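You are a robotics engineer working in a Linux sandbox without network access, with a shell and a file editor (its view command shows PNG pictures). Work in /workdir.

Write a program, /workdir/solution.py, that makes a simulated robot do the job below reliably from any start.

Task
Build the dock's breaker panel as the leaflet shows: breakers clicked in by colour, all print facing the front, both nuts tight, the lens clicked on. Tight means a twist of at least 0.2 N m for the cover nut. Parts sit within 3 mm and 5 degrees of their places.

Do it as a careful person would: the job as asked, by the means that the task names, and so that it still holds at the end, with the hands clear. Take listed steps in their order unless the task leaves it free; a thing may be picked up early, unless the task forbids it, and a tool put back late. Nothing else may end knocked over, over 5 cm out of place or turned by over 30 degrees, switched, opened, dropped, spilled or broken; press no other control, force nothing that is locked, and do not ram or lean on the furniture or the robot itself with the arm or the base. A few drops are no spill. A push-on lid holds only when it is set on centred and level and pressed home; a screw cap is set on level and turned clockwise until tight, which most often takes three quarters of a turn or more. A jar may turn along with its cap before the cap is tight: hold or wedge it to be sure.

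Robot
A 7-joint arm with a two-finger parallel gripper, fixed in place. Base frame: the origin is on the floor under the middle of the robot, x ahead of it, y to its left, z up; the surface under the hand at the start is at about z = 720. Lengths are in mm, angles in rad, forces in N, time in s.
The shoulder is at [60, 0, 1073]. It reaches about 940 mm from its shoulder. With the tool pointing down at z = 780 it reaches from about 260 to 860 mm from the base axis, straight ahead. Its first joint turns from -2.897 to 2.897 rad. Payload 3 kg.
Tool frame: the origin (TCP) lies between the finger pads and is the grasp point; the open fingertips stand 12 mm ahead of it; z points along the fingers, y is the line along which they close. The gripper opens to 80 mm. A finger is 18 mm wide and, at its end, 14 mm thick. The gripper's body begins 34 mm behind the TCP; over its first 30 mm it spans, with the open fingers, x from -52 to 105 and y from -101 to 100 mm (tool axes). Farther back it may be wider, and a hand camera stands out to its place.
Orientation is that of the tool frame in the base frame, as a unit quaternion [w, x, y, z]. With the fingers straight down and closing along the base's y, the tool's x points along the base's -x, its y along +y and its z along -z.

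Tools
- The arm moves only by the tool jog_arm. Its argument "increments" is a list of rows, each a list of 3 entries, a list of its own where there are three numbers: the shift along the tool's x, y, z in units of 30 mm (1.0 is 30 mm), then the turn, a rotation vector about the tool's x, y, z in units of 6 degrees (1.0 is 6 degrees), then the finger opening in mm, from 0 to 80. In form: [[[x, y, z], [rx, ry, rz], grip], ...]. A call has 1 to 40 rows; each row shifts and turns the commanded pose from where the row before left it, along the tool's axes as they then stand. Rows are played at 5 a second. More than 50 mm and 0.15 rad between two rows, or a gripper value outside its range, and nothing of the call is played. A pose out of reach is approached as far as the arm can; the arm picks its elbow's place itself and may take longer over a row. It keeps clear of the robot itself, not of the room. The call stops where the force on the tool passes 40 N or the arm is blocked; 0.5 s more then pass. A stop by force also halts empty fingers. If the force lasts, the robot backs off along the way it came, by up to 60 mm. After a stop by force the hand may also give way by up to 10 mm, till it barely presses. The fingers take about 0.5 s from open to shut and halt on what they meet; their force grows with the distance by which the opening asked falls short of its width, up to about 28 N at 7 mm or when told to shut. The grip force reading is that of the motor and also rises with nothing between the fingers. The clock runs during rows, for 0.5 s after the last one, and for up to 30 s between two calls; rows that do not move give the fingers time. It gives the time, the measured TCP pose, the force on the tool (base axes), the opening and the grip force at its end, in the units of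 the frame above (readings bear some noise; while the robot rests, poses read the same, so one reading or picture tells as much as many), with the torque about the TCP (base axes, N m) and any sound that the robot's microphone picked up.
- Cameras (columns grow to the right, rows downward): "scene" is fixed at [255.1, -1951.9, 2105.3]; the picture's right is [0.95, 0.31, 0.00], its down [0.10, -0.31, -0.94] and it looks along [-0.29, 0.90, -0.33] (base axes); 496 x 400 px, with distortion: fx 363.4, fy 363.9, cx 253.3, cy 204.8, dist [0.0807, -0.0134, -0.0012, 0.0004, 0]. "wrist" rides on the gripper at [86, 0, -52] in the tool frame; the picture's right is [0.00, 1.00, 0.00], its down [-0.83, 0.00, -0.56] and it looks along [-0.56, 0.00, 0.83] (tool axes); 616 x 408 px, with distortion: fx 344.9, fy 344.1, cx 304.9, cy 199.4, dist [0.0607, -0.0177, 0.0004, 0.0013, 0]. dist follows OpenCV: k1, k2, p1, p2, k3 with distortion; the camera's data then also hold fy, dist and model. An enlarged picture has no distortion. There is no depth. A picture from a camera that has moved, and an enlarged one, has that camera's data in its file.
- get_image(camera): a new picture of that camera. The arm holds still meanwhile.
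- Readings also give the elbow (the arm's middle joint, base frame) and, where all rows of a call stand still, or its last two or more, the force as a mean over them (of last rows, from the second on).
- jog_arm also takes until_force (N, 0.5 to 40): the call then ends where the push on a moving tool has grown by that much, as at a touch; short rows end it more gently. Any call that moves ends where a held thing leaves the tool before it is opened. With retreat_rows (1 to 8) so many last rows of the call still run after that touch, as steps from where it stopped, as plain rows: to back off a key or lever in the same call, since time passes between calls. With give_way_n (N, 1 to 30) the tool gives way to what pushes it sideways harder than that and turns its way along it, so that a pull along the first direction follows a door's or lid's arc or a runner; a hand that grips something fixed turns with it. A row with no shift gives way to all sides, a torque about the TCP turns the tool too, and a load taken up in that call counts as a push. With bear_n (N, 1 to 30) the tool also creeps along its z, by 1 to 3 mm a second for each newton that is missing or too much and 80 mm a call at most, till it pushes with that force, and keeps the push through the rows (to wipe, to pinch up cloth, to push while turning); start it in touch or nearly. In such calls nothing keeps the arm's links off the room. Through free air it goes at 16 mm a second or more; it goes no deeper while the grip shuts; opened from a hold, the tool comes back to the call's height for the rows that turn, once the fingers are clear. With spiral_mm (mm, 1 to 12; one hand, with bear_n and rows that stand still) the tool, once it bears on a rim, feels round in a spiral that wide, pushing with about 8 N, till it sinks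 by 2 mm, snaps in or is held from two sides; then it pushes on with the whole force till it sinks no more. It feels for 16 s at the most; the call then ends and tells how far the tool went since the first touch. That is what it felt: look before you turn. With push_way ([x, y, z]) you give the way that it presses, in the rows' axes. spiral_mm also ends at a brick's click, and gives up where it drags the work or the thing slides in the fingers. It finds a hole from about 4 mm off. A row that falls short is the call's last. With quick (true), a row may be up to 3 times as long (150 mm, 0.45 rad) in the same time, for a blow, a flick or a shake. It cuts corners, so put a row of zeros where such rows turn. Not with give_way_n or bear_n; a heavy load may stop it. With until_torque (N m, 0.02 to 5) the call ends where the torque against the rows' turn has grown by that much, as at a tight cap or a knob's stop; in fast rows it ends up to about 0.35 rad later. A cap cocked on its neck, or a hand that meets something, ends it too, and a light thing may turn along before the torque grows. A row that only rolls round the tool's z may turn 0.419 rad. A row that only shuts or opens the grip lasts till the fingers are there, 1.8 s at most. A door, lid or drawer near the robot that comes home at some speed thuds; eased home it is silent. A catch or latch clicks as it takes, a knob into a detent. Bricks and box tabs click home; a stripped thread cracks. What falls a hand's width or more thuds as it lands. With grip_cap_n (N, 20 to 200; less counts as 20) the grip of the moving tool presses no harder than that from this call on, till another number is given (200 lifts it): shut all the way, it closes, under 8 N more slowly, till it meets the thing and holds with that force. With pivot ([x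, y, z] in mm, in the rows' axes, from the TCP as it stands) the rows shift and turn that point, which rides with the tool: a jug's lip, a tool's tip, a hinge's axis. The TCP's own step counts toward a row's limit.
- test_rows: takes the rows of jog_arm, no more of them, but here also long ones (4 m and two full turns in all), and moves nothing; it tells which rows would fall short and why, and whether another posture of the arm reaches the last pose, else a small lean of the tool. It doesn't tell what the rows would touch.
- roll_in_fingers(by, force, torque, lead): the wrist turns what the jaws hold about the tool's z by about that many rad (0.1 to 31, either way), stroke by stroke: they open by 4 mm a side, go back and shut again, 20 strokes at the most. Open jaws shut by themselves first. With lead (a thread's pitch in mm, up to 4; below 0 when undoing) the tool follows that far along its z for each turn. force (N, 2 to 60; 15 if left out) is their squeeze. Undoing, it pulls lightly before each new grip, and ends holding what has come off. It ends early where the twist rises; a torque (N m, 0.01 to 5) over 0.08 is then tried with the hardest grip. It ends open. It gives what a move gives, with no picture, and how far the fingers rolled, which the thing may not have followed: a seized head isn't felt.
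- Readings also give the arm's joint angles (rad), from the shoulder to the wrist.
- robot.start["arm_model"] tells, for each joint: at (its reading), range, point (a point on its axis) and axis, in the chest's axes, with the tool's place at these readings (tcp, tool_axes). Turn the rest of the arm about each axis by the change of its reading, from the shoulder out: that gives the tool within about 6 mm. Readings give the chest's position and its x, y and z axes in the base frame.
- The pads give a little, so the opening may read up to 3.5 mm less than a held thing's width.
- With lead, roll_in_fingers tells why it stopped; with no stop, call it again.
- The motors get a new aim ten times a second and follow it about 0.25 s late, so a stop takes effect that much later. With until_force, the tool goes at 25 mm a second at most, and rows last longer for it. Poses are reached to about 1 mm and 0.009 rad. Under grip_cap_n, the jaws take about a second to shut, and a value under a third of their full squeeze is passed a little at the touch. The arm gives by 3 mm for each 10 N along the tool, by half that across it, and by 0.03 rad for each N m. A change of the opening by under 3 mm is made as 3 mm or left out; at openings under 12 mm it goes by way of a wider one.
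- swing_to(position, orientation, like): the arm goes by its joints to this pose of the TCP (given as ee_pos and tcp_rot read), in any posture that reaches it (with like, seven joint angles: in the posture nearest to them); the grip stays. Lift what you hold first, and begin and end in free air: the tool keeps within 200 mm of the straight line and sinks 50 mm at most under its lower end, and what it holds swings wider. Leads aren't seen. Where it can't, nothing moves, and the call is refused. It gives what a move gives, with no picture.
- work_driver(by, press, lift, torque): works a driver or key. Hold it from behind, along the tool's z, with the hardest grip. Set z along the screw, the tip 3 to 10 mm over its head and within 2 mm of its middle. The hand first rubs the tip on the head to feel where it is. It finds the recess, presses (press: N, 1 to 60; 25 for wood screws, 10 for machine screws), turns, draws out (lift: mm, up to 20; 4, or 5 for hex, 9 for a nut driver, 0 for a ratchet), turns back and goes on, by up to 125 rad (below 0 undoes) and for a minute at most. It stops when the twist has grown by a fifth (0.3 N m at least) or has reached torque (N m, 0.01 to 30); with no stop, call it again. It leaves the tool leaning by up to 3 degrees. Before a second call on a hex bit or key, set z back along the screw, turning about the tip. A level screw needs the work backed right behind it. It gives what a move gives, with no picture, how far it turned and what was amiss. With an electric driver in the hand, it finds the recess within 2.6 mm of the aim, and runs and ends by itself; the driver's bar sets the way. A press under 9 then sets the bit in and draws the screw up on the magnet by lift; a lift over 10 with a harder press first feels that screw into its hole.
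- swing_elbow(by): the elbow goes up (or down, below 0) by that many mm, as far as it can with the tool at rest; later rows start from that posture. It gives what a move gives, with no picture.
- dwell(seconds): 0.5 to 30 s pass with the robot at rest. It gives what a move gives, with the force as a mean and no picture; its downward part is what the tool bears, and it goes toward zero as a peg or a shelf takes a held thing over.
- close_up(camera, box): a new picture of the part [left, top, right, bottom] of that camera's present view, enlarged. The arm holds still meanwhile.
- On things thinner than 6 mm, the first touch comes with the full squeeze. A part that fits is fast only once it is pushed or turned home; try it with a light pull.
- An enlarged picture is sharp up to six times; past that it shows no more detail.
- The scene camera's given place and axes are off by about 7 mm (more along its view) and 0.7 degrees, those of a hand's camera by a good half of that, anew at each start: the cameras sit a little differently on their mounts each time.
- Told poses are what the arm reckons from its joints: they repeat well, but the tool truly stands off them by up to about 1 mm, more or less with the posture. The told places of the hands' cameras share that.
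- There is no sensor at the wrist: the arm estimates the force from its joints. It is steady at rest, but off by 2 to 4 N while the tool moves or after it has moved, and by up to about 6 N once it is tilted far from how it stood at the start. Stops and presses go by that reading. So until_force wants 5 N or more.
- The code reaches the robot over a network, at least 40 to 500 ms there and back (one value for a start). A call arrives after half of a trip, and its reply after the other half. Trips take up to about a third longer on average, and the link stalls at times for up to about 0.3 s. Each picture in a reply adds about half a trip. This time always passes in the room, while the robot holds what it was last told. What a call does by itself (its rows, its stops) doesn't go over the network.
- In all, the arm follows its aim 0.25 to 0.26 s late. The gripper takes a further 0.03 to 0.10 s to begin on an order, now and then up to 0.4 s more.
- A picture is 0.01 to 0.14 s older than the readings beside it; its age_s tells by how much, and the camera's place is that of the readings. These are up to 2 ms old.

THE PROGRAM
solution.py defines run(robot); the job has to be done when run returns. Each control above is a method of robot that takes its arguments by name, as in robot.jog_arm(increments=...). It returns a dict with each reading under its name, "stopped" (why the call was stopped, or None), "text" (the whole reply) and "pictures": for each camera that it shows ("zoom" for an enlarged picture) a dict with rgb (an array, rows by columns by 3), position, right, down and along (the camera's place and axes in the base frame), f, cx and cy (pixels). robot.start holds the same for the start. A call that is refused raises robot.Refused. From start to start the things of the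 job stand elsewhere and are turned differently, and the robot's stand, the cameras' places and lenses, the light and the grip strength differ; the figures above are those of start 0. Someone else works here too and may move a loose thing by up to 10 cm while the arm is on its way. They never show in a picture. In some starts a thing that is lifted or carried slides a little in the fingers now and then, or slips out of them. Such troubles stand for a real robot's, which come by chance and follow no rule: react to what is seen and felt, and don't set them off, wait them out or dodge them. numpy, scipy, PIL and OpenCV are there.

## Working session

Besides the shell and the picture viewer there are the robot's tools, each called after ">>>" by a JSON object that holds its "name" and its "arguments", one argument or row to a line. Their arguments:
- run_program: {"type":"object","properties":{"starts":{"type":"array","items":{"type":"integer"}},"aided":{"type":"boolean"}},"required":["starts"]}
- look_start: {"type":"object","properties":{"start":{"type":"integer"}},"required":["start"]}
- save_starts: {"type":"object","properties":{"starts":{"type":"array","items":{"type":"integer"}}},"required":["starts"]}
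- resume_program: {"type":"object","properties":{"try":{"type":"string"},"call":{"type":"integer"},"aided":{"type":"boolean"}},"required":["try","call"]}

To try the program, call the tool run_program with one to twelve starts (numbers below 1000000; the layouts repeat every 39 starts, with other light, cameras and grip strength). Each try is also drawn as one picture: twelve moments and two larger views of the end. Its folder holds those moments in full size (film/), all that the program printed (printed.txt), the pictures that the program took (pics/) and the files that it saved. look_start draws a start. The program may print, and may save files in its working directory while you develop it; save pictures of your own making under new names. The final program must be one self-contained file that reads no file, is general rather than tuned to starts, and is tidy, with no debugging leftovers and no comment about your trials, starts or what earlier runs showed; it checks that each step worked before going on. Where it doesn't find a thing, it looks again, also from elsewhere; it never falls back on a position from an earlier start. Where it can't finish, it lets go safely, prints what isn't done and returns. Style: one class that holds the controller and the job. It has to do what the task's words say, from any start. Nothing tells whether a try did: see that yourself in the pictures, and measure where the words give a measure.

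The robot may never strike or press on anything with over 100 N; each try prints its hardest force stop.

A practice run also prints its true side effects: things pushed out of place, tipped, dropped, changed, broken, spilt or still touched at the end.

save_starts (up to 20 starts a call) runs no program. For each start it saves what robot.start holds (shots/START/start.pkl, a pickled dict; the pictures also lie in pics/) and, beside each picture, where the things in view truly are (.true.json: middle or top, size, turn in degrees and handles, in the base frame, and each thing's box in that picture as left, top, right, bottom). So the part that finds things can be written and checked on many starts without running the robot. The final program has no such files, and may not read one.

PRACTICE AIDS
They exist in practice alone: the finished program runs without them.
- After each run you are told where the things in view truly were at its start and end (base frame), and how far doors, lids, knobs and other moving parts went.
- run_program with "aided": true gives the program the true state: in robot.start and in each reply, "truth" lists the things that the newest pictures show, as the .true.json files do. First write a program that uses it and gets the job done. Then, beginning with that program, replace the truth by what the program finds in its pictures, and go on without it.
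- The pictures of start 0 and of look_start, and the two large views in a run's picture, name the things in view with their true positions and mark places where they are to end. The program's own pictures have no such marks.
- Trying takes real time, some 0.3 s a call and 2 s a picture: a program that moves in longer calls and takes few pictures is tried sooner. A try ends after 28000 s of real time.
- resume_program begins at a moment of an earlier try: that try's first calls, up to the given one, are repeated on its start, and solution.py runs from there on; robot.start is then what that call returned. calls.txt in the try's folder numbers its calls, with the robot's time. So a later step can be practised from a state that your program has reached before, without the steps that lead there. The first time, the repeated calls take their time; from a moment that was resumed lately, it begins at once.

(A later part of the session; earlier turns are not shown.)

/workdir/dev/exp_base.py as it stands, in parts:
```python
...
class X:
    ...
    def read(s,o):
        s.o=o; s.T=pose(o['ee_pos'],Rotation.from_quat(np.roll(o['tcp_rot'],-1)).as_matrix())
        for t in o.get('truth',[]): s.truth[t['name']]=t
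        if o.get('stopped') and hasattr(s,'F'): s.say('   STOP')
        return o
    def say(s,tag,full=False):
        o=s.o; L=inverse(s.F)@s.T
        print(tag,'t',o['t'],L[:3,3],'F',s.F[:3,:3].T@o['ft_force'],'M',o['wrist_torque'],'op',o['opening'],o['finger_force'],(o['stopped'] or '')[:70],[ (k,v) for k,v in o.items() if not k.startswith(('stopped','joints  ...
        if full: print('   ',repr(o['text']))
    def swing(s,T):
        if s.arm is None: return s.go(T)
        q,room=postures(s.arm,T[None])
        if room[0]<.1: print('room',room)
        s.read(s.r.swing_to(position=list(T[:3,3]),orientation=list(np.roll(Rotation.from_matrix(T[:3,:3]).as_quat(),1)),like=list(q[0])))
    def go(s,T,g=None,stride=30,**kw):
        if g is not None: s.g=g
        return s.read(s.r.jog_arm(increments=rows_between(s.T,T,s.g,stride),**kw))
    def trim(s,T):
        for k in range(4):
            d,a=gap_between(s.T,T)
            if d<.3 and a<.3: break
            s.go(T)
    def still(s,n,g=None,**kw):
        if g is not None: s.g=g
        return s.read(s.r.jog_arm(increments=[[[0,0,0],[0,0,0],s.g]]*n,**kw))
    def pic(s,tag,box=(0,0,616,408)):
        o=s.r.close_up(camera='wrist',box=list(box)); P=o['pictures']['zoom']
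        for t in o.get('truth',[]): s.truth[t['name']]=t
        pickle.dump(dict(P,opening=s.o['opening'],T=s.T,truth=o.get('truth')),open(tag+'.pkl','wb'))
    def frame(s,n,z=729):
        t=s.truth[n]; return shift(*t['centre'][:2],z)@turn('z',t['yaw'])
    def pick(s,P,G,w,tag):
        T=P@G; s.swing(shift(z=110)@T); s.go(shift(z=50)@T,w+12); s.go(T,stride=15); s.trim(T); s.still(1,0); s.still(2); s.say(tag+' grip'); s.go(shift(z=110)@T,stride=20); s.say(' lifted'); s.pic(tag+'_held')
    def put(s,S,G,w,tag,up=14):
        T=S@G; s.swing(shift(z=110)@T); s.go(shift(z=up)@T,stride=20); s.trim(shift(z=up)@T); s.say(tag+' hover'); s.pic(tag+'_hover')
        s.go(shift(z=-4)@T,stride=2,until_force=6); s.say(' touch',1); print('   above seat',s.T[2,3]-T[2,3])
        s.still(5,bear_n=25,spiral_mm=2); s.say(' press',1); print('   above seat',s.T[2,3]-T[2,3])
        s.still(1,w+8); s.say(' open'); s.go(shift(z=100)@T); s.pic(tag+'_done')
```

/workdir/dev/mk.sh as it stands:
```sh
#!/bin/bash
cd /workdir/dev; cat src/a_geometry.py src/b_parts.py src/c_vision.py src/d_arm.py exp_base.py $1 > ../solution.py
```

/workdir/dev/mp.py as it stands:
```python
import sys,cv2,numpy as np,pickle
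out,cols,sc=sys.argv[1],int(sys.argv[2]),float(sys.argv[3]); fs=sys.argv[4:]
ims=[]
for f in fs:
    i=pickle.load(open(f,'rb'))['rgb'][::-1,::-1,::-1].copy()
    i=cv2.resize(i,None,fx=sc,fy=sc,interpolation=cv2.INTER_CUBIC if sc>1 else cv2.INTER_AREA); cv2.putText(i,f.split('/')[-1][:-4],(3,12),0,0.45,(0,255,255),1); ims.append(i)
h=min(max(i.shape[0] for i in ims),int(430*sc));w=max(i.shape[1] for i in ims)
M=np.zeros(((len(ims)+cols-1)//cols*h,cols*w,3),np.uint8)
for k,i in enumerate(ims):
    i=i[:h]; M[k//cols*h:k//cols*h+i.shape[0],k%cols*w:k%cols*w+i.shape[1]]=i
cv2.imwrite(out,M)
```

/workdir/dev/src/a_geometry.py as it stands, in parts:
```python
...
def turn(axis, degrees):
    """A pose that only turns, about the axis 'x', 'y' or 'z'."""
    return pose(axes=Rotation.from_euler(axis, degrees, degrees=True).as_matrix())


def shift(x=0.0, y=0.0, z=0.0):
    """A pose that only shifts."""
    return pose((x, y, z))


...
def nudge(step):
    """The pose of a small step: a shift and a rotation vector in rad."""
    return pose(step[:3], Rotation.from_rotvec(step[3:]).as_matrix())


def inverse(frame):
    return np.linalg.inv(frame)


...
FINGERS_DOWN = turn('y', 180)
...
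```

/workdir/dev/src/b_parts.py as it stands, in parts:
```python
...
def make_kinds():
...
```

>>> {"name": "resume_program", "arguments": {
  "try": "009_start28",
  "call": 39,
  "aided": true
}}

```text
start 28: the program ran to its end; ended at 70 s after 6 calls; force stops 1, the hardest at 47 N; side effects: db surge is still touched; picture: runs/010_start28/film.png
truly, at the start (base frame, mm): neutral bar middle [737.0, 323.0, 737.0], turned 121.0 degrees; ground bar middle [737.0, 144.0, 737.0], turned -4.0 degrees; panel cover middle [675.0, -320.0, 752.0], turned -90.0 degrees; double breaker middle [656.0, 284.0, 753.0], turned -7.0 degrees; surge module middle [547.0, 155.0, 750.0], turned -90.0 degrees; red breaker middle [547.0, 295.0, 753.0], turned -90.0 degrees; yellow breaker middle [640.0, 218.0, 753.0], turned -90.0 degrees; blue breaker middle [547.0, 225.0, 753.0], turned -90.0 degrees; green breaker middle [640.0, 155.0, 753.0], turned -90.0 degrees; cover nut middle [537.0, -361.0, 737.0], turned 0.0 degrees; cover nut middle [547.0, -320.0, 737.0], turned -90.0 degrees; lamp lens middle [546.0, -235.0, 737.0], turned 124.0 degrees; dock panel case middle [615.0, -40.0, 756.0], turned -90.0 degrees; dock panel parts board middle [645.0, -50.0, 729.0], turned -90.0 degrees; dock panel leaflet middle [916.0, 140.0, 853.0], turned -94.0 degrees
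truly, at the end (base frame, mm): neutral bar middle [737.0, 323.0, 737.0], turned 121.0 degrees; ground bar middle [737.0, 144.0, 737.0], turned -5.0 degrees; panel cover middle [675.0, -320.0, 752.0], turned -90.0 degrees; double breaker middle [615.0, 24.0, 759.0], turned -90.0 degrees; surge module middle [615.0, -15.0, 769.0], turned -90.0 degrees; red breaker middle [547.0, 295.0, 753.0], turned -90.0 degrees; yellow breaker middle [640.0, 218.0, 753.0], turned -90.0 degrees; blue breaker middle [547.0, 225.0, 753.0], turned -90.0 degrees; green breaker middle [640.0, 155.0, 753.0], turned -90.0 degrees; cover nut middle [537.0, -361.0, 737.0], turned 0.0 degrees; cover nut middle [547.0, -320.0, 737.0], turned -90.0 degrees; lamp lens middle [546.0, -235.0, 737.0], turned 124.0 degrees; dock panel case middle [615.0, -40.0, 756.0], turned -90.0 degrees; dock panel parts board middle [645.0, -50.0, 729.0], turned -90.0 degrees; dock panel leaflet middle [916.0, 140.0, 853.0], turned -94.0 degrees; yellow t-shirt middle [928.0, -260.0, 726.0], its own corners (two of the hem, then the upper outer ends) [[804.0, -94.0, 722.0], [804.0, -426.0, 722.0], [907.0, -329.0, 725.0], [912.0, -191.0, 725.0]], the middle of its top edge [828.0, -260.0, 726.0], 52% lying open
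truly, parts that move: backup power button slides from 0 (shut) to 4 (open) mm: -0 at the start, -0 to -0 on the way, -0 at the end
True
after swing t 63.7 [-24.6   0.4 157.1] F [-1.6 -1.8 -2.2] M [-0.1, -0.18, -0.07] op 33.4 33.2  [('arm_model', {'at': [0.43947, -0.02199, 0.01868, 2.31954, 0.00035, 0.84369, 0.4578], 'range': [[-2.86234, 2.86234], [-1.72788, 1.72788], [-2.86234, 2.86234], [0.10472, 3.03687], [-2.86234, 2.86234], [-0.57596, 3.12414], [-3.64774, 2.07694]], 'point': [[60.0, 0.0, 0.0], [60.0, 0.0, 0.0], [53.7, -2.9, 315.9], [127.7, 33.5, 317.7], [434.3, 184.6, 124.2], [434.3, 184.6, 124.2], [513.3, 223.5, 17.3]], 'axis': [[0.0, 0.0, 1.0], [-0.4255, 0.905, 0.0], [-0.0199, -0.0093, 0.9998], [-0.4423, 0.8969, -0.0004], [0.6704, 0.3303, -0.6644], [-0.4421, 0.897, -0.0001], [0.0004, 0.0001, -1.0]], 'slides': [False, False, False, False, False, False, False], 'tcp': [513.3, 223.6, -82.7], 'tool_axes': [[-1.0, -0.0001, -0.0004], [-0.0001, 1.0, 0.0001], [0.0004, 0.0001, -1.0]]})]
[   0.8    -0.4  -110.1     0.24    0.08    0.16]
   STOP t 66.2 [-25.5   0.2  76.9] F [-0.8  0.5 -3.6] M [-0.03, 0.06, 0.06] op 33.6 33.0 stopped in row 5: the force on the tool passed its limit at 47 N (the  [('stops so far', '1, the hardest at 47 N')]
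go t 66.2 [-25.5   0.2  76.9] F [-0.8  0.5 -3.6] M [-0.03, 0.06, 0.06] op 33.6 33.0 stopped in row 5: the force on the tool passed its limit at 47 N (the  [('stops so far', '1, the hardest at 47 N')]
[ -0.1   -0.2  -29.9   -0.32  -0.97  -0.16]
go t 67.4 [-25.1   0.7  63.4] F [-2.2 -0.4 -2.2] M [-0.21, -0.13, -0.01] op 33.4 33.2  [('stops so far', '1, the hardest at 47 N')]
[  0.3   -0.7  -16.4    0.24   0.08   0.  ]
go t 68.3 [-25.7  -0.5  60.7] F [-0.6 -0.1 -1.6] M [-0.04, -0.07, 0.1] op 33.4 32.4  [('stops so far', '1, the hardest at 47 N')]
[ -0.3    0.5  -13.7   -0.24  -0.08   0.  ]
go t 69.2 [-25.2   0.3  61.4] F [-0.8 -0.4 -1.3] M [-0.09, -0.07, 0.03] op 33.4 32.5  [('stops so far', '1, the hardest at 47 N')]
[  0.2   -0.3  -14.4    0.32   0.16   0.  ]
go t 70.0 [-25.3   0.6  61.3] F [-0.2 -0.4 -1.6] M [0.04, -0.06, 0.02] op 33.4 32.9  [('stops so far', '1, the hardest at 47 N')]
[  0.1   -0.6  -14.3   -0.24  -0.08   0.  ]
```

```bash
cd /workdir/dev; python - <<'E'
s=open('exp_base.py').read()
s=s.replace("k not in('stopped',","k not in('arm_model','stopped',")
s=s.replace("""            s.go(T)
    def still""","""            s.go(s.T@nudge(.6*np.r_[(inverse(s.T)@T)[:3,3],Rotation.from_matrix((inverse(s.T)@T)[:3,:3]).as_rotvec()]))
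    def still""")
a=s.index("    def put(")
s=s[:a]+'''    def put(s,S,G,w,tag,up=14,high=55,open_by=8,press=25):
        T=S@G; s.swing(shift(z=110)@T); s.go(shift(z=high)@T,stride=20); s.trim(shift(z=high)@T); s.say(tag+' high')
        s.go(shift(z=up)@T,stride=5,until_force=8); s.say(' down');s.trim(shift(z=up)@T); s.say(tag+' hover'); s.pic(tag+'_hover')
        s.go(shift(z=-6)@T,stride=2,until_force=6); print('   above seat',s.T[2,3]-T[2,3])
        if s.T[2,3]-T[2,3]>2.5: s.still(5,bear_n=press,spiral_mm=2); s.say(' spiral'); print('   above seat',s.T[2,3]-T[2,3])
        if 'heard' not in s.o: s.still(8,bear_n=press); s.say(' press'); print('   above seat',s.T[2,3]-T[2,3])
        s.go(shift(z=.1)@s.T); s.say(' after'); s.pic(tag+'_in')
        s.still(1,w+open_by); s.say(' open'); s.go(shift(z=40)@T,stride=5); s.go(shift(z=100)@T); s.pic(tag+'_done')
def vec(T): return np.r_[T[:3,3],Rotation.from_matrix(T[:3,:3]).as_rotvec(degrees=True)]
'''
open('exp_base.py','w').write(s)
E
cat > exp2.py <<'E'
def run(robot):
    x=X(robot); F=x.F=shift(615,-40,729)@turn('z',-90); K=make_kinds()
    G=shift(z=43)@turn('z',180)@FINGERS_DOWN
    T=F@K['double breaker'].seats[0]@G
    x.go(shift(z=100)@T,45); x.go(shift(z=1.5)@T,stride=10); x.still(1,0); x.still(8,bear_n=25); x.say('press double'); x.still(1,44); x.say('open'); x.go(shift(z=100)@T)
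    x.swing(F@shift(-250,-60,280)@turn('z',90)@FINGERS_DOWN); x.pic('a')
    x.swing(F@shift(-250,40,280)@turn('z',90)@FINGERS_DOWN); x.pic('b')
    for n in ('yellow breaker','blue breaker','green breaker'):
        P=x.frame(n)
        x.pick(P,G,34,n[:3]); x.put(F@K[n].seats[0],G,34,n[:3])
    for n in ('ground bar','neutral bar'):
        G=shift(z=23)@turn('z',180)@FINGERS_DOWN
        P=x.frame(n)
        if n[0]=='n': P=P@turn('z',180)
        x.pick(P,G,12,n[:4]); x.put(F@K[n].seats[0],G,12,n[:4],open_by=3.5,high=40)
E
./mk.sh exp2.py
```

```text
(no output)
```

>>> {"name": "resume_program", "arguments": {
  "try": "009_start28",
  "call": 73,
  "aided": true
}}

```text
start 28: the program ran to its end; ended at 344 s after 163 calls; force stops 2, the hardest at 52 N; side effects: none; picture: runs/011_start28/film.png
truly, at the start (base frame, mm): neutral bar middle [737.0, 323.0, 737.0], turned 121.0 degrees; ground bar middle [737.0, 144.0, 737.0], turned -4.0 degrees; panel cover middle [675.0, -320.0, 752.0], turned -90.0 degrees; double breaker middle [656.0, 284.0, 753.0], turned -7.0 degrees; surge module middle [547.0, 155.0, 750.0], turned -90.0 degrees; red breaker middle [547.0, 295.0, 753.0], turned -90.0 degrees; yellow breaker middle [640.0, 218.0, 753.0], turned -90.0 degrees; blue breaker middle [547.0, 225.0, 753.0], turned -90.0 degrees; green breaker middle [640.0, 155.0, 753.0], turned -90.0 degrees; cover nut middle [537.0, -361.0, 737.0], turned 0.0 degrees; cover nut middle [547.0, -320.0, 737.0], turned -90.0 degrees; lamp lens middle [546.0, -235.0, 737.0], turned 124.0 degrees; dock panel case middle [615.0, -40.0, 756.0], turned -90.0 degrees; dock panel parts board middle [645.0, -50.0, 729.0], turned -90.0 degrees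; dock panel leaflet middle [916.0, 140.0, 853.0], turned -94.0 degrees
truly, at the end (base frame, mm): neutral bar middle [671.0, -41.0, 748.0], turned 90.0 degrees; ground bar middle [561.0, -41.0, 748.0], turned -90.0 degrees; panel cover middle [675.0, -320.0, 752.0], turned -90.0 degrees; double breaker middle [616.0, 23.0, 758.0], turned -90.0 degrees; surge module middle [616.0, -15.0, 755.0], turned -91.0 degrees; red breaker middle [616.0, -40.0, 758.0], turned -90.0 degrees; yellow breaker middle [616.0, -65.0, 758.0], turned -90.0 degrees; blue breaker middle [616.0, -91.0, 758.0], turned -90.0 degrees; green breaker middle [616.0, -116.0, 758.0], turned -90.0 degrees; cover nut middle [537.0, -361.0, 737.0], turned 0.0 degrees; cover nut middle [547.0, -320.0, 737.0], turned -90.0 degrees; lamp lens middle [546.0, -235.0, 737.0], turned 124.0 degrees; dock panel case middle [616.0, -40.0, 756.0], turned -90.0 degrees; dock panel parts board middle [645.0, -50.0, 729.0], turned -90.0 degrees; dock panel leaflet middle [916.0, 140.0, 853.0], turned -94.0 degrees; yellow t-shirt middle [928.0, -260.0, 726.0], its own corners (two of the hem, then the upper outer ends) [[804.0, -94.0, 722.0], [804.0, -426.0, 722.0], [907.0, -329.0, 725.0], [912.0, -191.0, 725.0]], the middle of its top edge [828.0, -260.0, 726.0], 52% lying open
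truly, parts that move: backup power button slides from 0 (shut) to 4 (open) mm: -0 at the start, -0 to -0 on the way, -0 at the end
t sank and bears again, or is held from two sides;  [('mean force', [-1.17, 1.89, 5.32]), ('the tool went since the first touch', [-0.4, -0.3, -0.9]), ('stops so far', '2, the hardest at 52 N')]
 spiral t 294.5 [  0.5 -54.7  34. ] F [-0.1 -1.2 -0.8] M [-0.02, -0.21, 0.03] op 11.3 33.3 stopped in row 5: it sank and bears again, or is held from two sides;  [('mean force', [-1.17, 1.89, 5.32]), ('the tool went since the first touch', [-0.4, -0.3, -0.9]), ('stops so far', '2, the hardest at 52 N')]
   above seat 3.0
 press t 296.7 [  0.3 -53.8  33.3] F [-1.2 -9.  23.5] M [-0.08, -0.04, 0.0] op 11.3 32.8  [('mean force', [-8.32, 1.05, 20.97]), ('stops so far', '2, the hardest at 52 N')]
   above seat 2.2999999999999545
 after t 297.6 [  0.3 -53.4  33.2] F [-1.4 -7.9 23.8] M [-0.07, 0.03, -0.03] op 11.3 32.8  [('stops so far', '2, the hardest at 52 N')]
 open t 300.1 [  0.3 -53.5  33.3] F [-0.3  0.3 -2.2] M [-0.05, -0.06, 0.02] op 15.4 0.0  [('mean force', [0.4, 0.16, -2.12]), ('stops so far', '2, the hardest at 52 N')]
neut grip t 315.2 [-363.4  122.1   22.3] F [-1.9 -1.6 -1.1] M [-0.32, -0.36, -0.06] op 10.8 33.4  [('mean force', [-1.52, 1.89, -1.06]), ('stops so far', '2, the hardest at 52 N')]
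 lifted t 317.3 [-362.4  121.6  133.2] F [-0.3  0.  -2.5] M [-0.05, -0.06, -0.02] op 10.8 32.9  [('stops so far', '2, the hardest at 52 N')]
neut high t 326.3 [ 0.1 54.5 71.4] F [-0.3 -0.1 -0.6] M [-0.18, -0.13, -0.02] op 10.8 33.0  [('stops so far', '2, the hardest at 52 N')]
 down t 328.2 [-0.4 55.4 45. ] F [-0.1 -1.5 -1.7] M [-0.12, -0.2, 0.18] op 10.8 32.9  [('stops so far', '2, the hardest at 52 N')]
neut hover t 331.7 [-0.8 54.6 45.1] F [-0.4  0.2 -2.1] M [-0.03, -0.13, -0.05] op 10.8 33.0  [('stops so far', '2, the hardest at 52 N')]
   STOP t 334.5 [ 0.3 55.2 33.4] F [-1.1 -0.4  0. ] M [-0.19, -0.04, -0.01] op 10.8 32.9 stopped in row 9: the force on the tool changed by as much as was aske [('stops so far', '2, the hardest at 52 N')]
   above seat 2.3999999999999773
 press t 336.8 [ 0.1 56.3 33.4] F [-2.3 -7.7 23.7] M [-0.23, 0.07, -0.05] op 10.8 32.8  [('mean force', [-7.3, 2.02, 21.34]), ('stops so far', '2, the hardest at 52 N')]
   above seat 2.3999999999999773
 after t 337.7 [ 0.1 56.5 33.4] F [-1.4 -7.9 23.9] M [-0.13, 0.02, 0.01] op 10.8 33.2  [('stops so far', '2, the hardest at 52 N')]
 open t 340.0 [ 0.5 55.7 34.2] F [-0.1 -4.4  2.3] M [-0.09, -0.24, -0.06] op 15.4 0.1  [('mean force', [-3.66, 0.26, 1.45]), ('stops so far', '2, the hardest at 52 N')]
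```

```bash
cd /workdir; cut -c1-260 runs/011_start28/printed.txt | sed "s/('stops so far[^)]*)//"
```

```text
press double t 131.9 [-63.3   0.7  47.6] F [ 0.7 -9.7 25. ] M [-0.05, 0.18, -0.04] op 33.6 33.2  [('mean force', [-8.28, -0.97, 21.73]), ('heard', 'snap'), ]
open t 133.9 [-63.4   0.7  47.7] F [ 0.2  0.3 -0.1] M [-0.02, -0.03, 0.05] op 43.7 0.0  [('mean force', [0.2, -0.27, -0.1]), ]
yel grip t 152.5 [-257.9   24.7   42.9] F [-0.3 -1.3 -1.7] M [-0.11, -0.13, -0.08] op 33.4 32.8  [('mean force', [-1.34, 0.26, -1.67]), ]
 lifted t 154.4 [-258.8   25.5  153.5] F [-0.4  1.1 -3.3] M [-0.07, 0.09, -0.18] op 33.4 33.1  []
yel high t 162.8 [ 25.3  -0.6 101.6] F [-0.1 -0.6 -1.3] M [0.04, -0.12, -0.05] op 33.4 32.7  []
 down t 165.3 [25.5  0.4 61.6] F [-1.6  0.3 -2. ] M [-0.23, 0.02, 0.04] op 33.4 32.9  []
yel hover t 168.0 [25.4  0.2 61.1] F [-0.9 -0.2 -2.5] M [-0.22, -0.01, -0.02] op 33.4 33.0  []
   STOP t 170.7 [25.5  0.3 48.7] F [-0.7 -1.1 -0.7] M [-0.14, -0.15, 0.01] op 33.4 32.4 stopped in row 9: the force on the tool changed by as much as was aske []
   above seat 1.7000000000000455
 press t 173.0 [25.5  0.8 47.4] F [-0.8 -9.6 25.3] M [-0.07, 0.01, 0.04] op 33.4 33.3  [('mean force', [-8.17, 0.46, 20.87]), ('heard', 'snap'), ]
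   above seat 0.39999999999997726
 after t 173.9 [25.5  0.8 47.4] F [-0.5 -9.2 25.3] M [-0.05, 0.04, 0.05] op 33.4 33.0  []
 open t 176.1 [25.5  0.8 47.4] F [-0.1 -1.2 -1.4] M [-0.1, -0.19, 0.04] op 42.5 0.0  [('mean force', [-1.17, 0.08, -1.19]), ]
blu grip t 190.9 [-264.7  -67.5   43.1] F [-1.  -0.5 -1.6] M [-0.17, -0.12, 0.05] op 33.4 33.1  [('mean force', [-0.44, 0.97, -1.65]), ]
 lifted t 192.8 [-264.7  -68.1  153.1] F [ 0.1 -0.  -2.3] M [-0.1, -0.02, -0.18] op 33.4 33.0  []
blu high t 201.3 [ 50.   -0.2 101.5] F [-0.3 -1.6 -1.8] M [-0.05, -0.34, -0.01] op 33.4 33.0  []
 down t 203.8 [51.6 -0.2 61.9] F [-0.5  0.3 -1.7] M [-0.05, -0.19, 0.09] op 33.4 32.8  []
blu hover t 207.3 [51.5  0.  60.6] F [ 0.9  0.2 -1.4] M [0.15, -0.03, 0.0] op 33.4 33.0  []
   STOP t 209.9 [50.6  0.2 49.1] F [-1.   0.4 -0.8] M [-0.27, -0.12, -0.07] op 33.4 32.8 stopped in row 8: the force on the tool changed by as much as was aske []
   above seat 2.1000000000000227
 press t 212.2 [51.1  0.8 47.7] F [-2.2 -8.  23.6] M [-0.34, 0.12, -0.02] op 33.4 33.3  [('mean force', [-6.8, 1.93, 21.0]), ('heard', 'snap'), ]
   above seat 0.7000000000000455
 after t 213.1 [51.1  0.8 47.7] F [-2.  -8.4 24. ] M [-0.32, 0.07, -0.02] op 33.4 32.2  []
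 open t 215.2 [51.6  1.5 47.4] F [-1.5 -1.2 -0.9] M [-0.28, -0.17, -0.06] op 42.5 0.1  [('mean force', [-1.21, 1.4, -0.73]), ]
gre grip t 228.1 [-194.8   25.2   43.2] F [-2.3  0.1 -2.7] M [-0.27, 0.0, -0.04] op 33.4 32.8  [('mean force', [0.11, 2.28, -2.65]), ]
 lifted t 230.0 [-194.3   23.9  152.5] F [-0.4 -1.1 -1.9] M [-0.14, -0.2, -0.18] op 33.4 33.1  []
gre high t 238.2 [ 75.2  -0.1 102.6] F [-0.3 -0.7 -1.8] M [-0.22, -0.26, -0.04] op 33.4 33.2  []
 down t 240.8 [76.6  1.2 61.2] F [-1.8  0.6 -1.6] M [-0.26, -0.06, -0.03] op 33.4 32.9  []
gre hover t 244.3 [76.1  0.3 61.2] F [-0.4  1.  -2.7] M [-0.1, 0.03, -0.05] op 33.4 32.7  []
   STOP t 247.0 [76.1  0.1 48.9] F [-1.3  0.2 -1.1] M [-0.29, -0.25, 0.15] op 33.4 32.8 stopped in row 9: the force on the tool changed by as much as was aske []
   above seat 1.8999999999999773
 press t 249.3 [76.5  0.8 47.8] F [-3.3 -8.3 24.5] M [-0.36, 0.0, 0.19] op 33.4 33.0  [('mean force', [-6.7, 2.8, 20.8]), ('heard', 'snap'), ]
   above seat 0.7999999999999545
 after t 250.2 [76.5  0.8 47.8] F [-3.6 -8.3 25.4] M [-0.39, -0.04, 0.17] op 33.4 32.5  []
 open t 252.3 [76.7  1.1 47.4] F [-1.8  0.2 -1.5] M [-0.36, -0.14, 0.06] op 42.5 0.0  [('mean force', [-0.07, 1.86, -1.36]), ]
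grou grip t 266.9 [-183.8  122.    22.8] F [-1.  -0.1 -0.3] M [-0.17, -0.19, -0.06] op 11.3 32.9  [('mean force', [-0.07, 0.95, -0.3]), ]
 lifted t 268.7 [-183.9  120.8  133.7] F [-2.3 -0.2 -2.8] M [-0.27, -0.13, -0.23] op 11.3 33.2  []
grou high t 276.6 [  0.3 -55.2  70.6] F [-0.1  0.8 -2.5] M [-0.14, 0.06, -0.02] op 11.3 33.0  []
 down t 278.5 [ -0.3 -54.6  44.9] F [-1.1 -0.4 -1.3] M [-0.25, -0.14, 0.11] op 11.3 33.4  []
grou hover t 282.0 [  0.4 -54.9  45.1] F [-0.1 -0.8 -2.8] M [-0.05, -0.14, 0.07] op 11.3 33.2  []
   STOP t 284.7 [  0.1 -54.5  34.8] F [-0.7 -1.8 -0.8] M [-0.11, -0.25, 0.15] op 11.3 32.9 stopped in row 8: the force on the tool changed by as much as was aske []
   above seat 3.7999999999999545
   STOP t 294.5 [  0.5 -54.7  34. ] F [-0.1 -1.2 -0.8] M [-0.02, -0.21, 0.03] op 11.3 33.3 stopped in row 5: it sank and bears again, or is held from two sides;  [('mean force', [-1.17, 1.89, 5.32]), ('the tool went since the first touch', [-0.4, -0.3, -0.9]),
 spiral t 294.5 [  0.5 -54.7  34. ] F [-0.1 -1.2 -0.8] M [-0.02, -0.21, 0.03] op 11.3 33.3 stopped in row 5: it sank and bears again, or is held from two sides;  [('mean force', [-1.17, 1.89, 5.32]), ('the tool went since the first touch', [-0.4, -0.3, -0.9]),
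   above seat 3.0
 press t 296.7 [  0.3 -53.8  33.3] F [-1.2 -9.  23.5] M [-0.08, -0.04, 0.0] op 11.3 32.8  [('mean force', [-8.32, 1.05, 20.97]), ]
   above seat 2.2999999999999545
 after t 297.6 [  0.3 -53.4  33.2] F [-1.4 -7.9 23.8] M [-0.07, 0.03, -0.03] op 11.3 32.8  []
 open t 300.1 [  0.3 -53.5  33.3] F [-0.3  0.3 -2.2] M [-0.05, -0.06, 0.02] op 15.4 0.0  [('mean force', [0.4, 0.16, -2.12]), ]
neut grip t 315.2 [-363.4  122.1   22.3] F [-1.9 -1.6 -1.1] M [-0.32, -0.36, -0.06] op 10.8 33.4  [('mean force', [-1.52, 1.89, -1.06]), ]
 lifted t 317.3 [-362.4  121.6  133.2] F [-0.3  0.  -2.5] M [-0.05, -0.06, -0.02] op 10.8 32.9  []
neut high t 326.3 [ 0.1 54.5 71.4] F [-0.3 -0.1 -0.6] M [-0.18, -0.13, -0.02] op 10.8 33.0  []
 down t 328.2 [-0.4 55.4 45. ] F [-0.1 -1.5 -1.7] M [-0.12, -0.2, 0.18] op 10.8 32.9  []
neut hover t 331.7 [-0.8 54.6 45.1] F [-0.4  0.2 -2.1] M [-0.03, -0.13, -0.05] op 10.8 33.0  []
   STOP t 334.5 [ 0.3 55.2 33.4] F [-1.1 -0.4  0. ] M [-0.19, -0.04, -0.01] op 10.8 32.9 stopped in row 9: the force on the tool changed by as much as was aske []
   above seat 2.3999999999999773
 press t 336.8 [ 0.1 56.3 33.4] F [-2.3 -7.7 23.7] M [-0.23, 0.07, -0.05] op 10.8 32.8  [('mean force', [-7.3, 2.02, 21.34]), ]
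   above seat 2.3999999999999773
 after t 337.7 [ 0.1 56.5 33.4] F [-1.4 -7.9 23.9] M [-0.13, 0.02, 0.01] op 10.8 33.2  []
 open t 340.0 [ 0.5 55.7 34.2] F [-0.1 -4.4  2.3] M [-0.09, -0.24, -0.06] op 15.4 0.1  [('mean force', [-3.66, 0.26, 1.45]), ]
```

View /workdir/runs/011_start28/film.png

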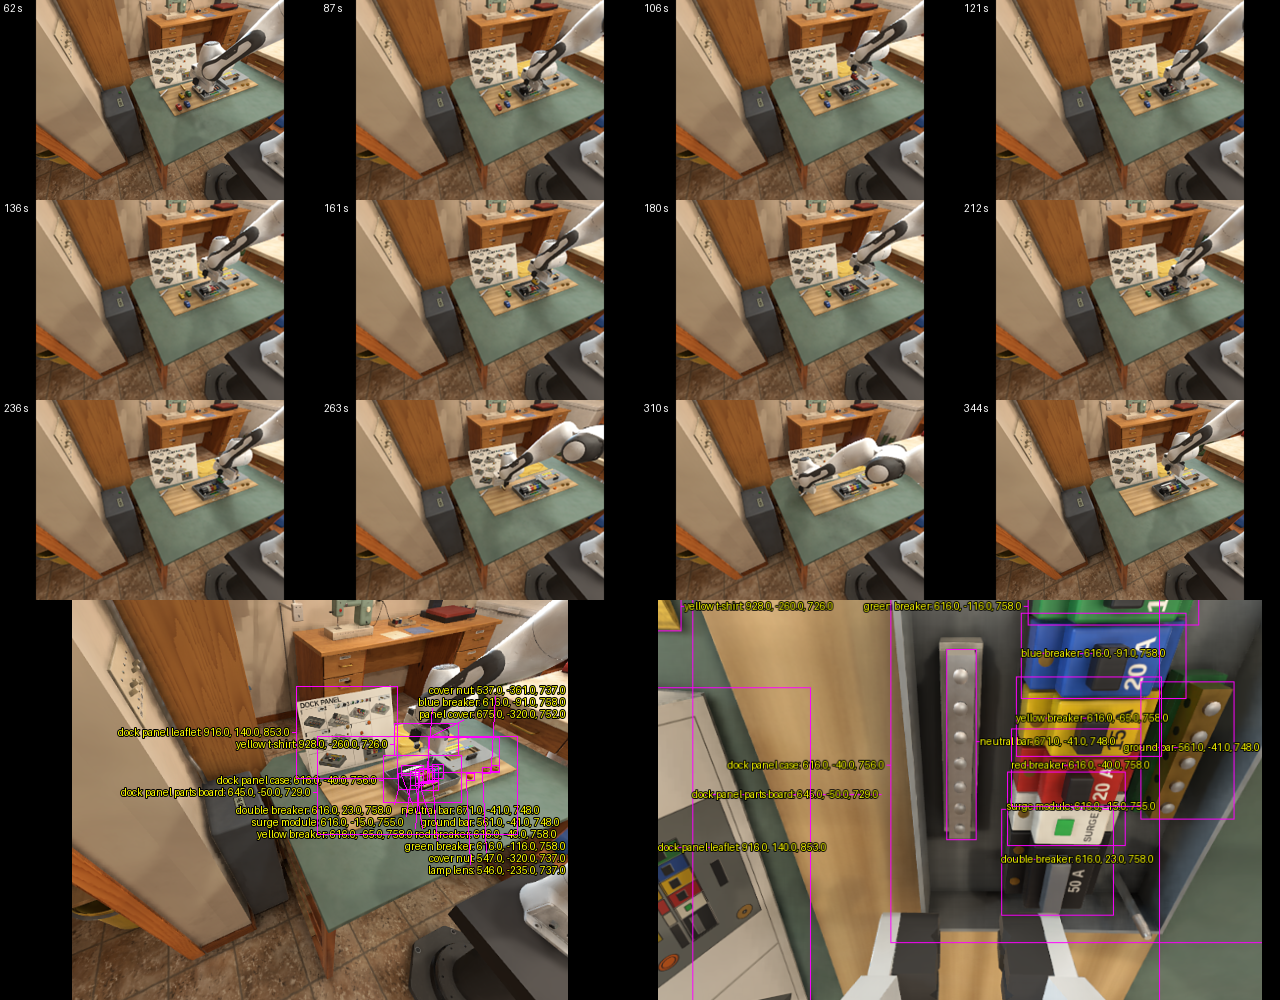

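```bash
cd /workdir/runs/011_start28; python ../../dev/mp.py /tmp/m.png 3 0.8 grou_hover.pkl grou_in.pkl grou_done.pkl neut_hover.pkl neut_in.pkl neut_done.pkl; tail -2 calls.txt; ls film
```

```text
235 343.6 s jog_arm
236 343.7 s close_up
00_62s.png
01_87s.png
02_106s.png
03_121s.png
04_136s.png
05_161s.png
06_180s.png
07_212s.png
08_236s.png
09_263s.png
10_310s.png
11_344s.png
```

View /tmp/m.png

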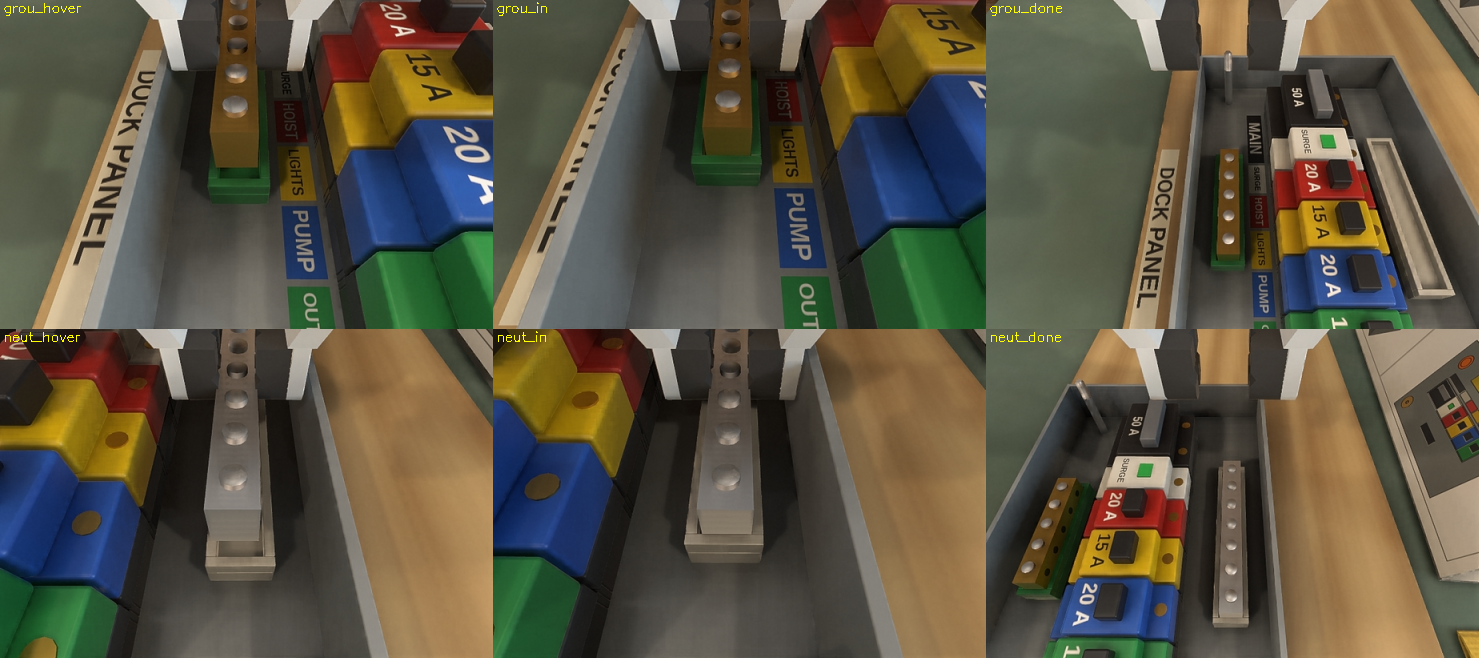

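```bash
cd /workdir/dev; sed -i "s/'stopped','text','t'/'stopped','stops so far','text','t'/" exp_base.py; cat > exp2.py <<'E'
def run(robot):
    x=X(robot); F=x.F=shift(615.7,-40.2,729)@turn('z',-90); K=make_kinds(); x.g=80
    x.go(shift(z=60)@x.T,80)
    x.swing(F@shift(280,-20,280)@turn('z',90)@FINGERS_DOWN); x.pic('a')
    x.swing(F@shift(280,60,200)@turn('z',180)@FINGERS_DOWN); x.pic('b')
    G=shift(0,-46,18)@turn('z',180)@FINGERS_DOWN
    x.pick(x.frame('panel cover',739),G,12,'cover')
    T=F@shift(z=36)@G
    x.swing(shift(z=110)@T); x.go(shift(z=22)@T,stride=10); x.trim(shift(z=22)@T); x.say('hover'); x.pic('cover_hover')
    x.go(shift(z=-6)@T,stride=2,until_force=6); print('   above seat',x.T[2,3]-T[2,3]); x.pic('cover_touch')
    if x.T[2,3]-T[2,3]>2.5: x.still(5,bear_n=12,spiral_mm=3); x.say(' spiral'); print('   above seat',x.T[2,3]-T[2,3])
    x.pic('cover_in'); x.still(1,30); x.say('open'); x.go(shift(z=100)@T); x.pic('cover_done')
    x.swing(F@shift(0,0,250)@turn('z',90)@FINGERS_DOWN); x.pic('c')
E
./mk.sh exp2.py
```

```text
(no output)
```

>>> {"name": "resume_program", "arguments": {
  "try": "011_start28",
  "call": 236,
  "aided": true
}}

```text
start 28: the program ran to its end; ended at 381 s after 31 calls; force stops 2, the hardest at 40 N; side effects: none; picture: runs/012_start28/film.png
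truly, at the start (base frame, mm): neutral bar middle [737.0, 323.0, 737.0], turned 121.0 degrees; ground bar middle [737.0, 144.0, 737.0], turned -4.0 degrees; panel cover middle [675.0, -320.0, 752.0], turned -90.0 degrees; double breaker middle [656.0, 284.0, 753.0], turned -7.0 degrees; surge module middle [547.0, 155.0, 750.0], turned -90.0 degrees; red breaker middle [547.0, 295.0, 753.0], turned -90.0 degrees; yellow breaker middle [640.0, 218.0, 753.0], turned -90.0 degrees; blue breaker middle [547.0, 225.0, 753.0], turned -90.0 degrees; green breaker middle [640.0, 155.0, 753.0], turned -90.0 degrees; cover nut middle [537.0, -361.0, 737.0], turned 0.0 degrees; cover nut middle [547.0, -320.0, 737.0], turned -90.0 degrees; lamp lens middle [546.0, -235.0, 737.0], turned 124.0 degrees; dock panel case middle [615.0, -40.0, 756.0], turned -90.0 degrees; dock panel parts board middle [645.0, -50.0, 729.0], turned -90.0 degrees; dock panel leaflet middle [916.0, 140.0, 853.0], turned -94.0 degrees
truly, at the end (base frame, mm): panel cover middle [616.0, -40.0, 778.0], turned -90.0 degrees; double breaker middle [616.0, 23.0, 758.0], turned -90.0 degrees; surge module middle [616.0, -15.0, 755.0], turned -91.0 degrees; red breaker middle [616.0, -40.0, 758.0], turned -90.0 degrees; yellow breaker middle [616.0, -65.0, 758.0], turned -90.0 degrees; blue breaker middle [616.0, -91.0, 758.0], turned -90.0 degrees; green breaker middle [616.0, -116.0, 758.0], turned -90.0 degrees; cover nut middle [537.0, -361.0, 737.0], turned 0.0 degrees; cover nut middle [547.0, -320.0, 737.0], turned -90.0 degrees; lamp lens middle [546.0, -235.0, 737.0], turned 124.0 degrees; dock panel case middle [616.0, -40.0, 756.0], turned -90.0 degrees; dock panel parts board middle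 [645.0, -50.0, 729.0], turned -90.0 degrees; dock panel leaflet middle [916.0, 140.0, 853.0], turned -94.0 degrees
truly, parts that move: backup power button slides from 0 (shut) to 4 (open) mm: -0 at the start, -0 to -0 on the way, -0 at the end
cover grip t 360.3 [280.1  12.9  28.4] F [-0.4 -2.1 -2.3] M [-0.38, -0.24, -0.19] op 12.0 33.1  [('mean force', [-1.54, 0.65, -2.55])]
 lifted t 362.3 [279.5  13.2 138.2] F [-1.9 -2.3 -3. ] M [-0.25, -0.16, -0.14] op 12.0 32.8  []
hover t 370.6 [  1.  -45.6  76.5] F [-0.  -0.1 -4.9] M [-0.07, 0.11, -0.05] op 12.0 32.7  []
   STOP t 374.4 [ -0.  -45.2  54.5] F [-0.9 -0.6 -3.5] M [-0.15, -0.15, 0.05] op 12.0 32.4 stopped in row 14: the force on the tool changed by as much as was ask []
   above seat 0.5
open t 376.0 [ -0.6 -46.2  54.7] F [-1.1 -0.7 -1.7] M [-0.08, -0.24, -0.07] op 30.0 0.2  [('mean force', [-0.74, 0.97, -2.27])]
```

```bash
cd /workdir/runs/012_start28; python ../../dev/mp.py /tmp/m.png 3 0.8 cover_held.pkl cover_hover.pkl cover_touch.pkl cover_in.pkl cover_done.pkl c.pkl; tail -1 calls.txt
```

```text
267 381.0 s close_up
```

View /tmp/m.png

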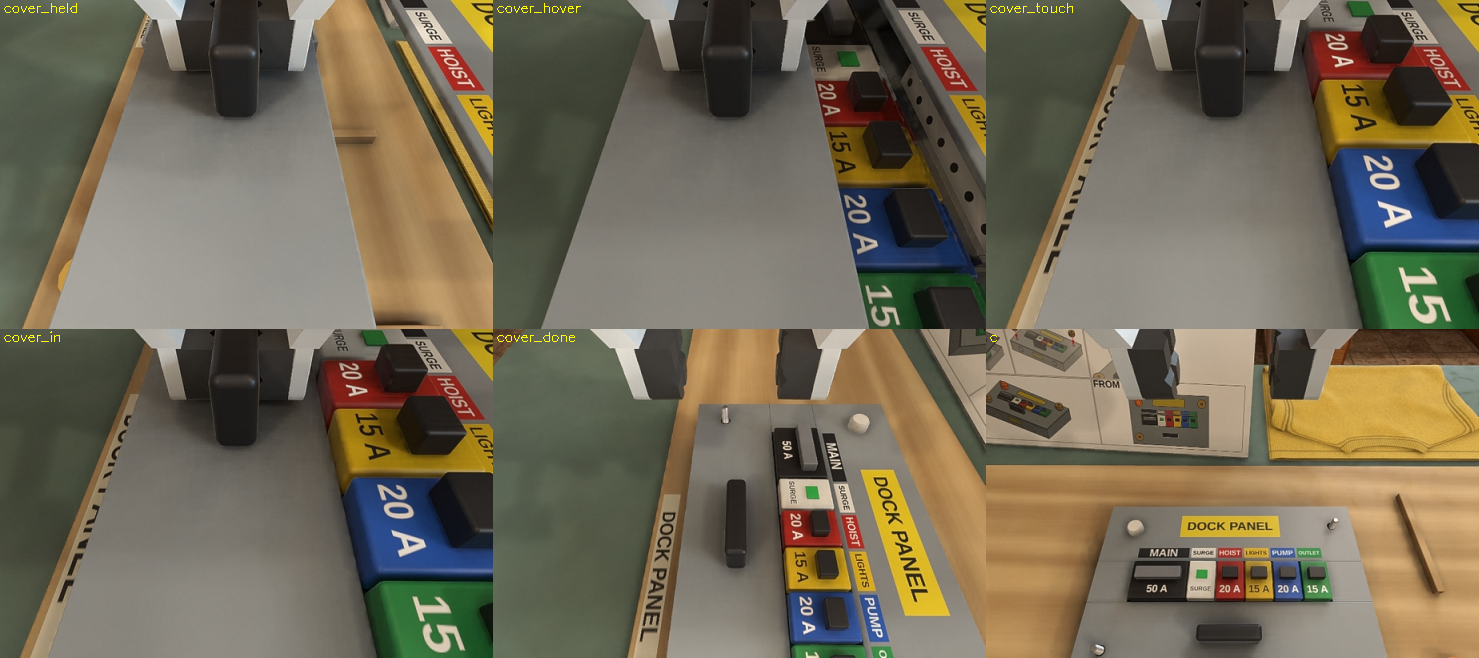

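```bash
cd /workdir/dev; cat > exp2.py <<'E'
def run(robot):
    x=X(robot); F=x.F=shift(615.7,-40.2,729)@turn('z',-90); K=make_kinds(); x.g=40
    G=shift(z=18)@turn('z',180)@FINGERS_DOWN
    P=shift(547,-320,729)@turn('z',-90)
    x.pick(P,G,26,'nut')
    T=F@shift(-103,-56,39)@G
    x.swing(shift(z=110)@T); x.go(shift(z=20)@T,stride=10); x.trim(shift(z=20)@T); x.say('hover'); x.pic('nut_hover')
    x.go(shift(z=-2)@T,stride=2,until_force=6); print('   above seat',x.T[2,3]-T[2,3]); x.pic('nut_touch')
    x.still(5,bear_n=6); x.say('bear')
    for k in range(3):
        x.read(robot.roll_in_fingers(by=12,lead=1.0,torque=0.3)); x.say('roll',1); x.pic(f'nut_roll{k}')
        if x.o['stopped']: break
    x.g=x.o['opening']; x.go(shift(z=60)@x.T); x.pic('nut_done')
E
./mk.sh exp2.py
```

```text
(no output)
```

>>> {"name": "resume_program", "arguments": {
  "try": "012_start28",
  "call": 267,
  "aided": true
}}

```text
start 28: the program ran to its end; ended at 548 s after 27 calls; force stops 0; side effects: none; picture: runs/013_start28/film.png
truly, at the start (base frame, mm): neutral bar middle [737.0, 323.0, 737.0], turned 121.0 degrees; ground bar middle [737.0, 144.0, 737.0], turned -4.0 degrees; panel cover middle [675.0, -320.0, 752.0], turned -90.0 degrees; double breaker middle [656.0, 284.0, 753.0], turned -7.0 degrees; surge module middle [547.0, 155.0, 750.0], turned -90.0 degrees; red breaker middle [547.0, 295.0, 753.0], turned -90.0 degrees; yellow breaker middle [640.0, 218.0, 753.0], turned -90.0 degrees; blue breaker middle [547.0, 225.0, 753.0], turned -90.0 degrees; green breaker middle [640.0, 155.0, 753.0], turned -90.0 degrees; cover nut middle [537.0, -361.0, 737.0], turned 0.0 degrees; cover nut middle [547.0, -320.0, 737.0], turned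 -90.0 degrees; lamp lens middle [546.0, -235.0, 737.0], turned 124.0 degrees; dock panel case middle [615.0, -40.0, 756.0], turned -90.0 degrees; dock panel parts board middle [645.0, -50.0, 729.0], turned -90.0 degrees; dock panel leaflet middle [916.0, 140.0, 853.0], turned -94.0 degrees
truly, at the end (base frame, mm): panel cover middle [616.0, -40.0, 778.0], turned -90.0 degrees; double breaker middle [616.0, 23.0, 758.0], turned -90.0 degrees; surge module middle [616.0, -15.0, 755.0], turned -91.0 degrees; red breaker middle [616.0, -40.0, 758.0], turned -90.0 degrees; yellow breaker middle [616.0, -66.0, 758.0], turned -90.0 degrees; blue breaker middle [616.0, -91.0, 758.0], turned -90.0 degrees; cover nut middle [537.0, -361.0, 737.0], turned 0.0 degrees; cover nut middle [560.0, 63.0, 776.0], turned 6.0 degrees; lamp lens middle [546.0, -235.0, 737.0], turned 124.0 degrees; dock panel case middle [616.0, -40.0, 756.0], turned -90.0 degrees; dock panel parts board middle [645.0, -50.0, 729.0], turned -90.0 degrees; dock panel leaflet middle [916.0, 140.0, 853.0], turned -94.0 degrees
7, 0.0, -1.32])]
 lifted t 395.9 [279.2 -69.4 127.6] F [-1.5  0.6 -2.6] M [-0.12, -0.01, -0.13] op 24.2 33.1  []
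hover t 404.1 [-102.9  -56.2   77.1] F [ 0.3 -0.1 -1.9] M [-0.03, -0.02, -0.18] op 24.2 32.9  []
   STOP t 406.9 [-102.9  -55.8   63.5] F [ 0.9  0.2 -0.8] M [-0.05, 0.02, 0.0] op 24.2 32.6 stopped in row 9: the force on the tool changed by as much as was aske []
   above seat 6.5
bear t 408.9 [-102.9  -55.8   63.5] F [ 1.1 -1.8  3.6] M [-0.06, 0.06, 0.02] op 24.2 33.3  [('mean force', [-2.23, -1.18, 5.05])]
roll t 448.7 [-103.6  -56.    62. ] F [-2.1  1.  -2.2] M [-0.27, 0.09, -0.08] op 38.4 0.0  [('mean force', [1.0, 2.13, -2.16]), ('fingers rolled', 12.008), ('strokes', 5)]
    't: 448.7\nee_pos: [559.7, 63.4, 791.0]\ntcp_rot: [-0.004, 0.484, 0.875, -0.003]\nft_force: [1.0, 2.1, -2.2]\nmean force: [1.0, 2.13, -2.16]\nwrist_torque: [-0.27, 0.09, -0.08]\nopening: 38.4\nfinger_force: 0.0\njoint angles: [0.473, 0.443, -0.302, 2.347, 0.337, 0.4, 0.895]\nelbow: [254.9, 72.1, 1324.9]\nchest position: [0.2, 0.0, 1073.1]\nchest axes: [[1.0, 0.0, 0.0], [0.0, 1.0, 0.0], [0.0, 0.0, 1.0]]\nstops so far: 4, the hardest at 52 N\nfingers rolled: 12.008\nstrokes: 5'
roll t 497.7 [-103.   -55.5   61.3] F [ 0.5 -1.6  0.2] M [0.04, -0.21, -0.19] op 38.4 0.1  [('mean force', [-1.58, -0.5, 0.23]), ('fingers rolled', 12.008), ('strokes', 5)]
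    't: 497.7\nee_pos: [560.2, 62.8, 790.3]\ntcp_rot: [-0.008, 0.225, 0.974, -0.006]\nft_force: [-1.6, -0.5, 0.2]\nmean force: [-1.58, -0.5, 0.23]\nwrist_torque: [0.04, -0.21, -0.19]\nopening: 38.4\nfinger_force: 0.1\njoint angles: [0.34, 0.431, -0.187, 2.347, 0.188, 0.393, 0.449]\nelbow: [258.9, 54.1, 1326.0]\nchest position: [0.2, 0.0, 1073.1]\nchest axes: [[1.0, 0.0, 0.0], [0.0, 1.0, 0.0], [0.0, 0.0, 1.0]]\nstops so far: 4, the hardest at 52 N\nfingers rolled: 12.008\nstrokes: 5'
roll t 546.5 [-103.1  -55.9   59.6] F [ 0.   0.9 -2.4] M [-0.04, -0.02, 0.05] op 38.4 0.1  [('mean force', [0.8, 0.14, -2.4]), ('fingers rolled', 12.008), ('strokes', 6)]
    't: 546.5\nee_pos: [559.8, 62.9, 788.6]\ntcp_rot: [-0.014, -0.054, 0.998, -0.007]\nft_force: [0.9, 0.0, -2.4]\nmean force: [0.8, 0.14, -2.4]\nwrist_torque: [-0.04, -0.02, 0.05]\nopening: 38.4\nfinger_force: 0.1\njoint angles: [0.192, 0.429, -0.058, 2.342, 0.031, 0.401, 0.002]\nelbow: [263.1, 35.1, 1326.2]\nchest position: [0.2, 0.0, 1073.1]\nchest axes: [[1.0, 0.0, 0.0], [0.0, 1.0, 0.0], [0.0, 0.0, 1.0]]\nstops so far: 4, the hardest at 52 N\nfingers rolled: 12.008\nstrokes: 6'
```

```bash
cd /workdir/runs/013_start28; python ../../dev/mp.py /tmp/m.png 3 0.8 nut_held.pkl nut_hover.pkl nut_touch.pkl nut_roll*.pkl nut_done.pkl; tail -12 calls.txt
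```

```text
283 404.3 s close_up
284 406.9 s jog_arm
285 407.1 s close_up
286 408.9 s jog_arm
287 448.7 s roll_in_fingers
288 448.8 s close_up
289 497.7 s roll_in_fingers
290 497.9 s close_up
291 546.5 s roll_in_fingers
292 546.7 s close_up
293 548.1 s jog_arm
294 548.2 s close_up
```

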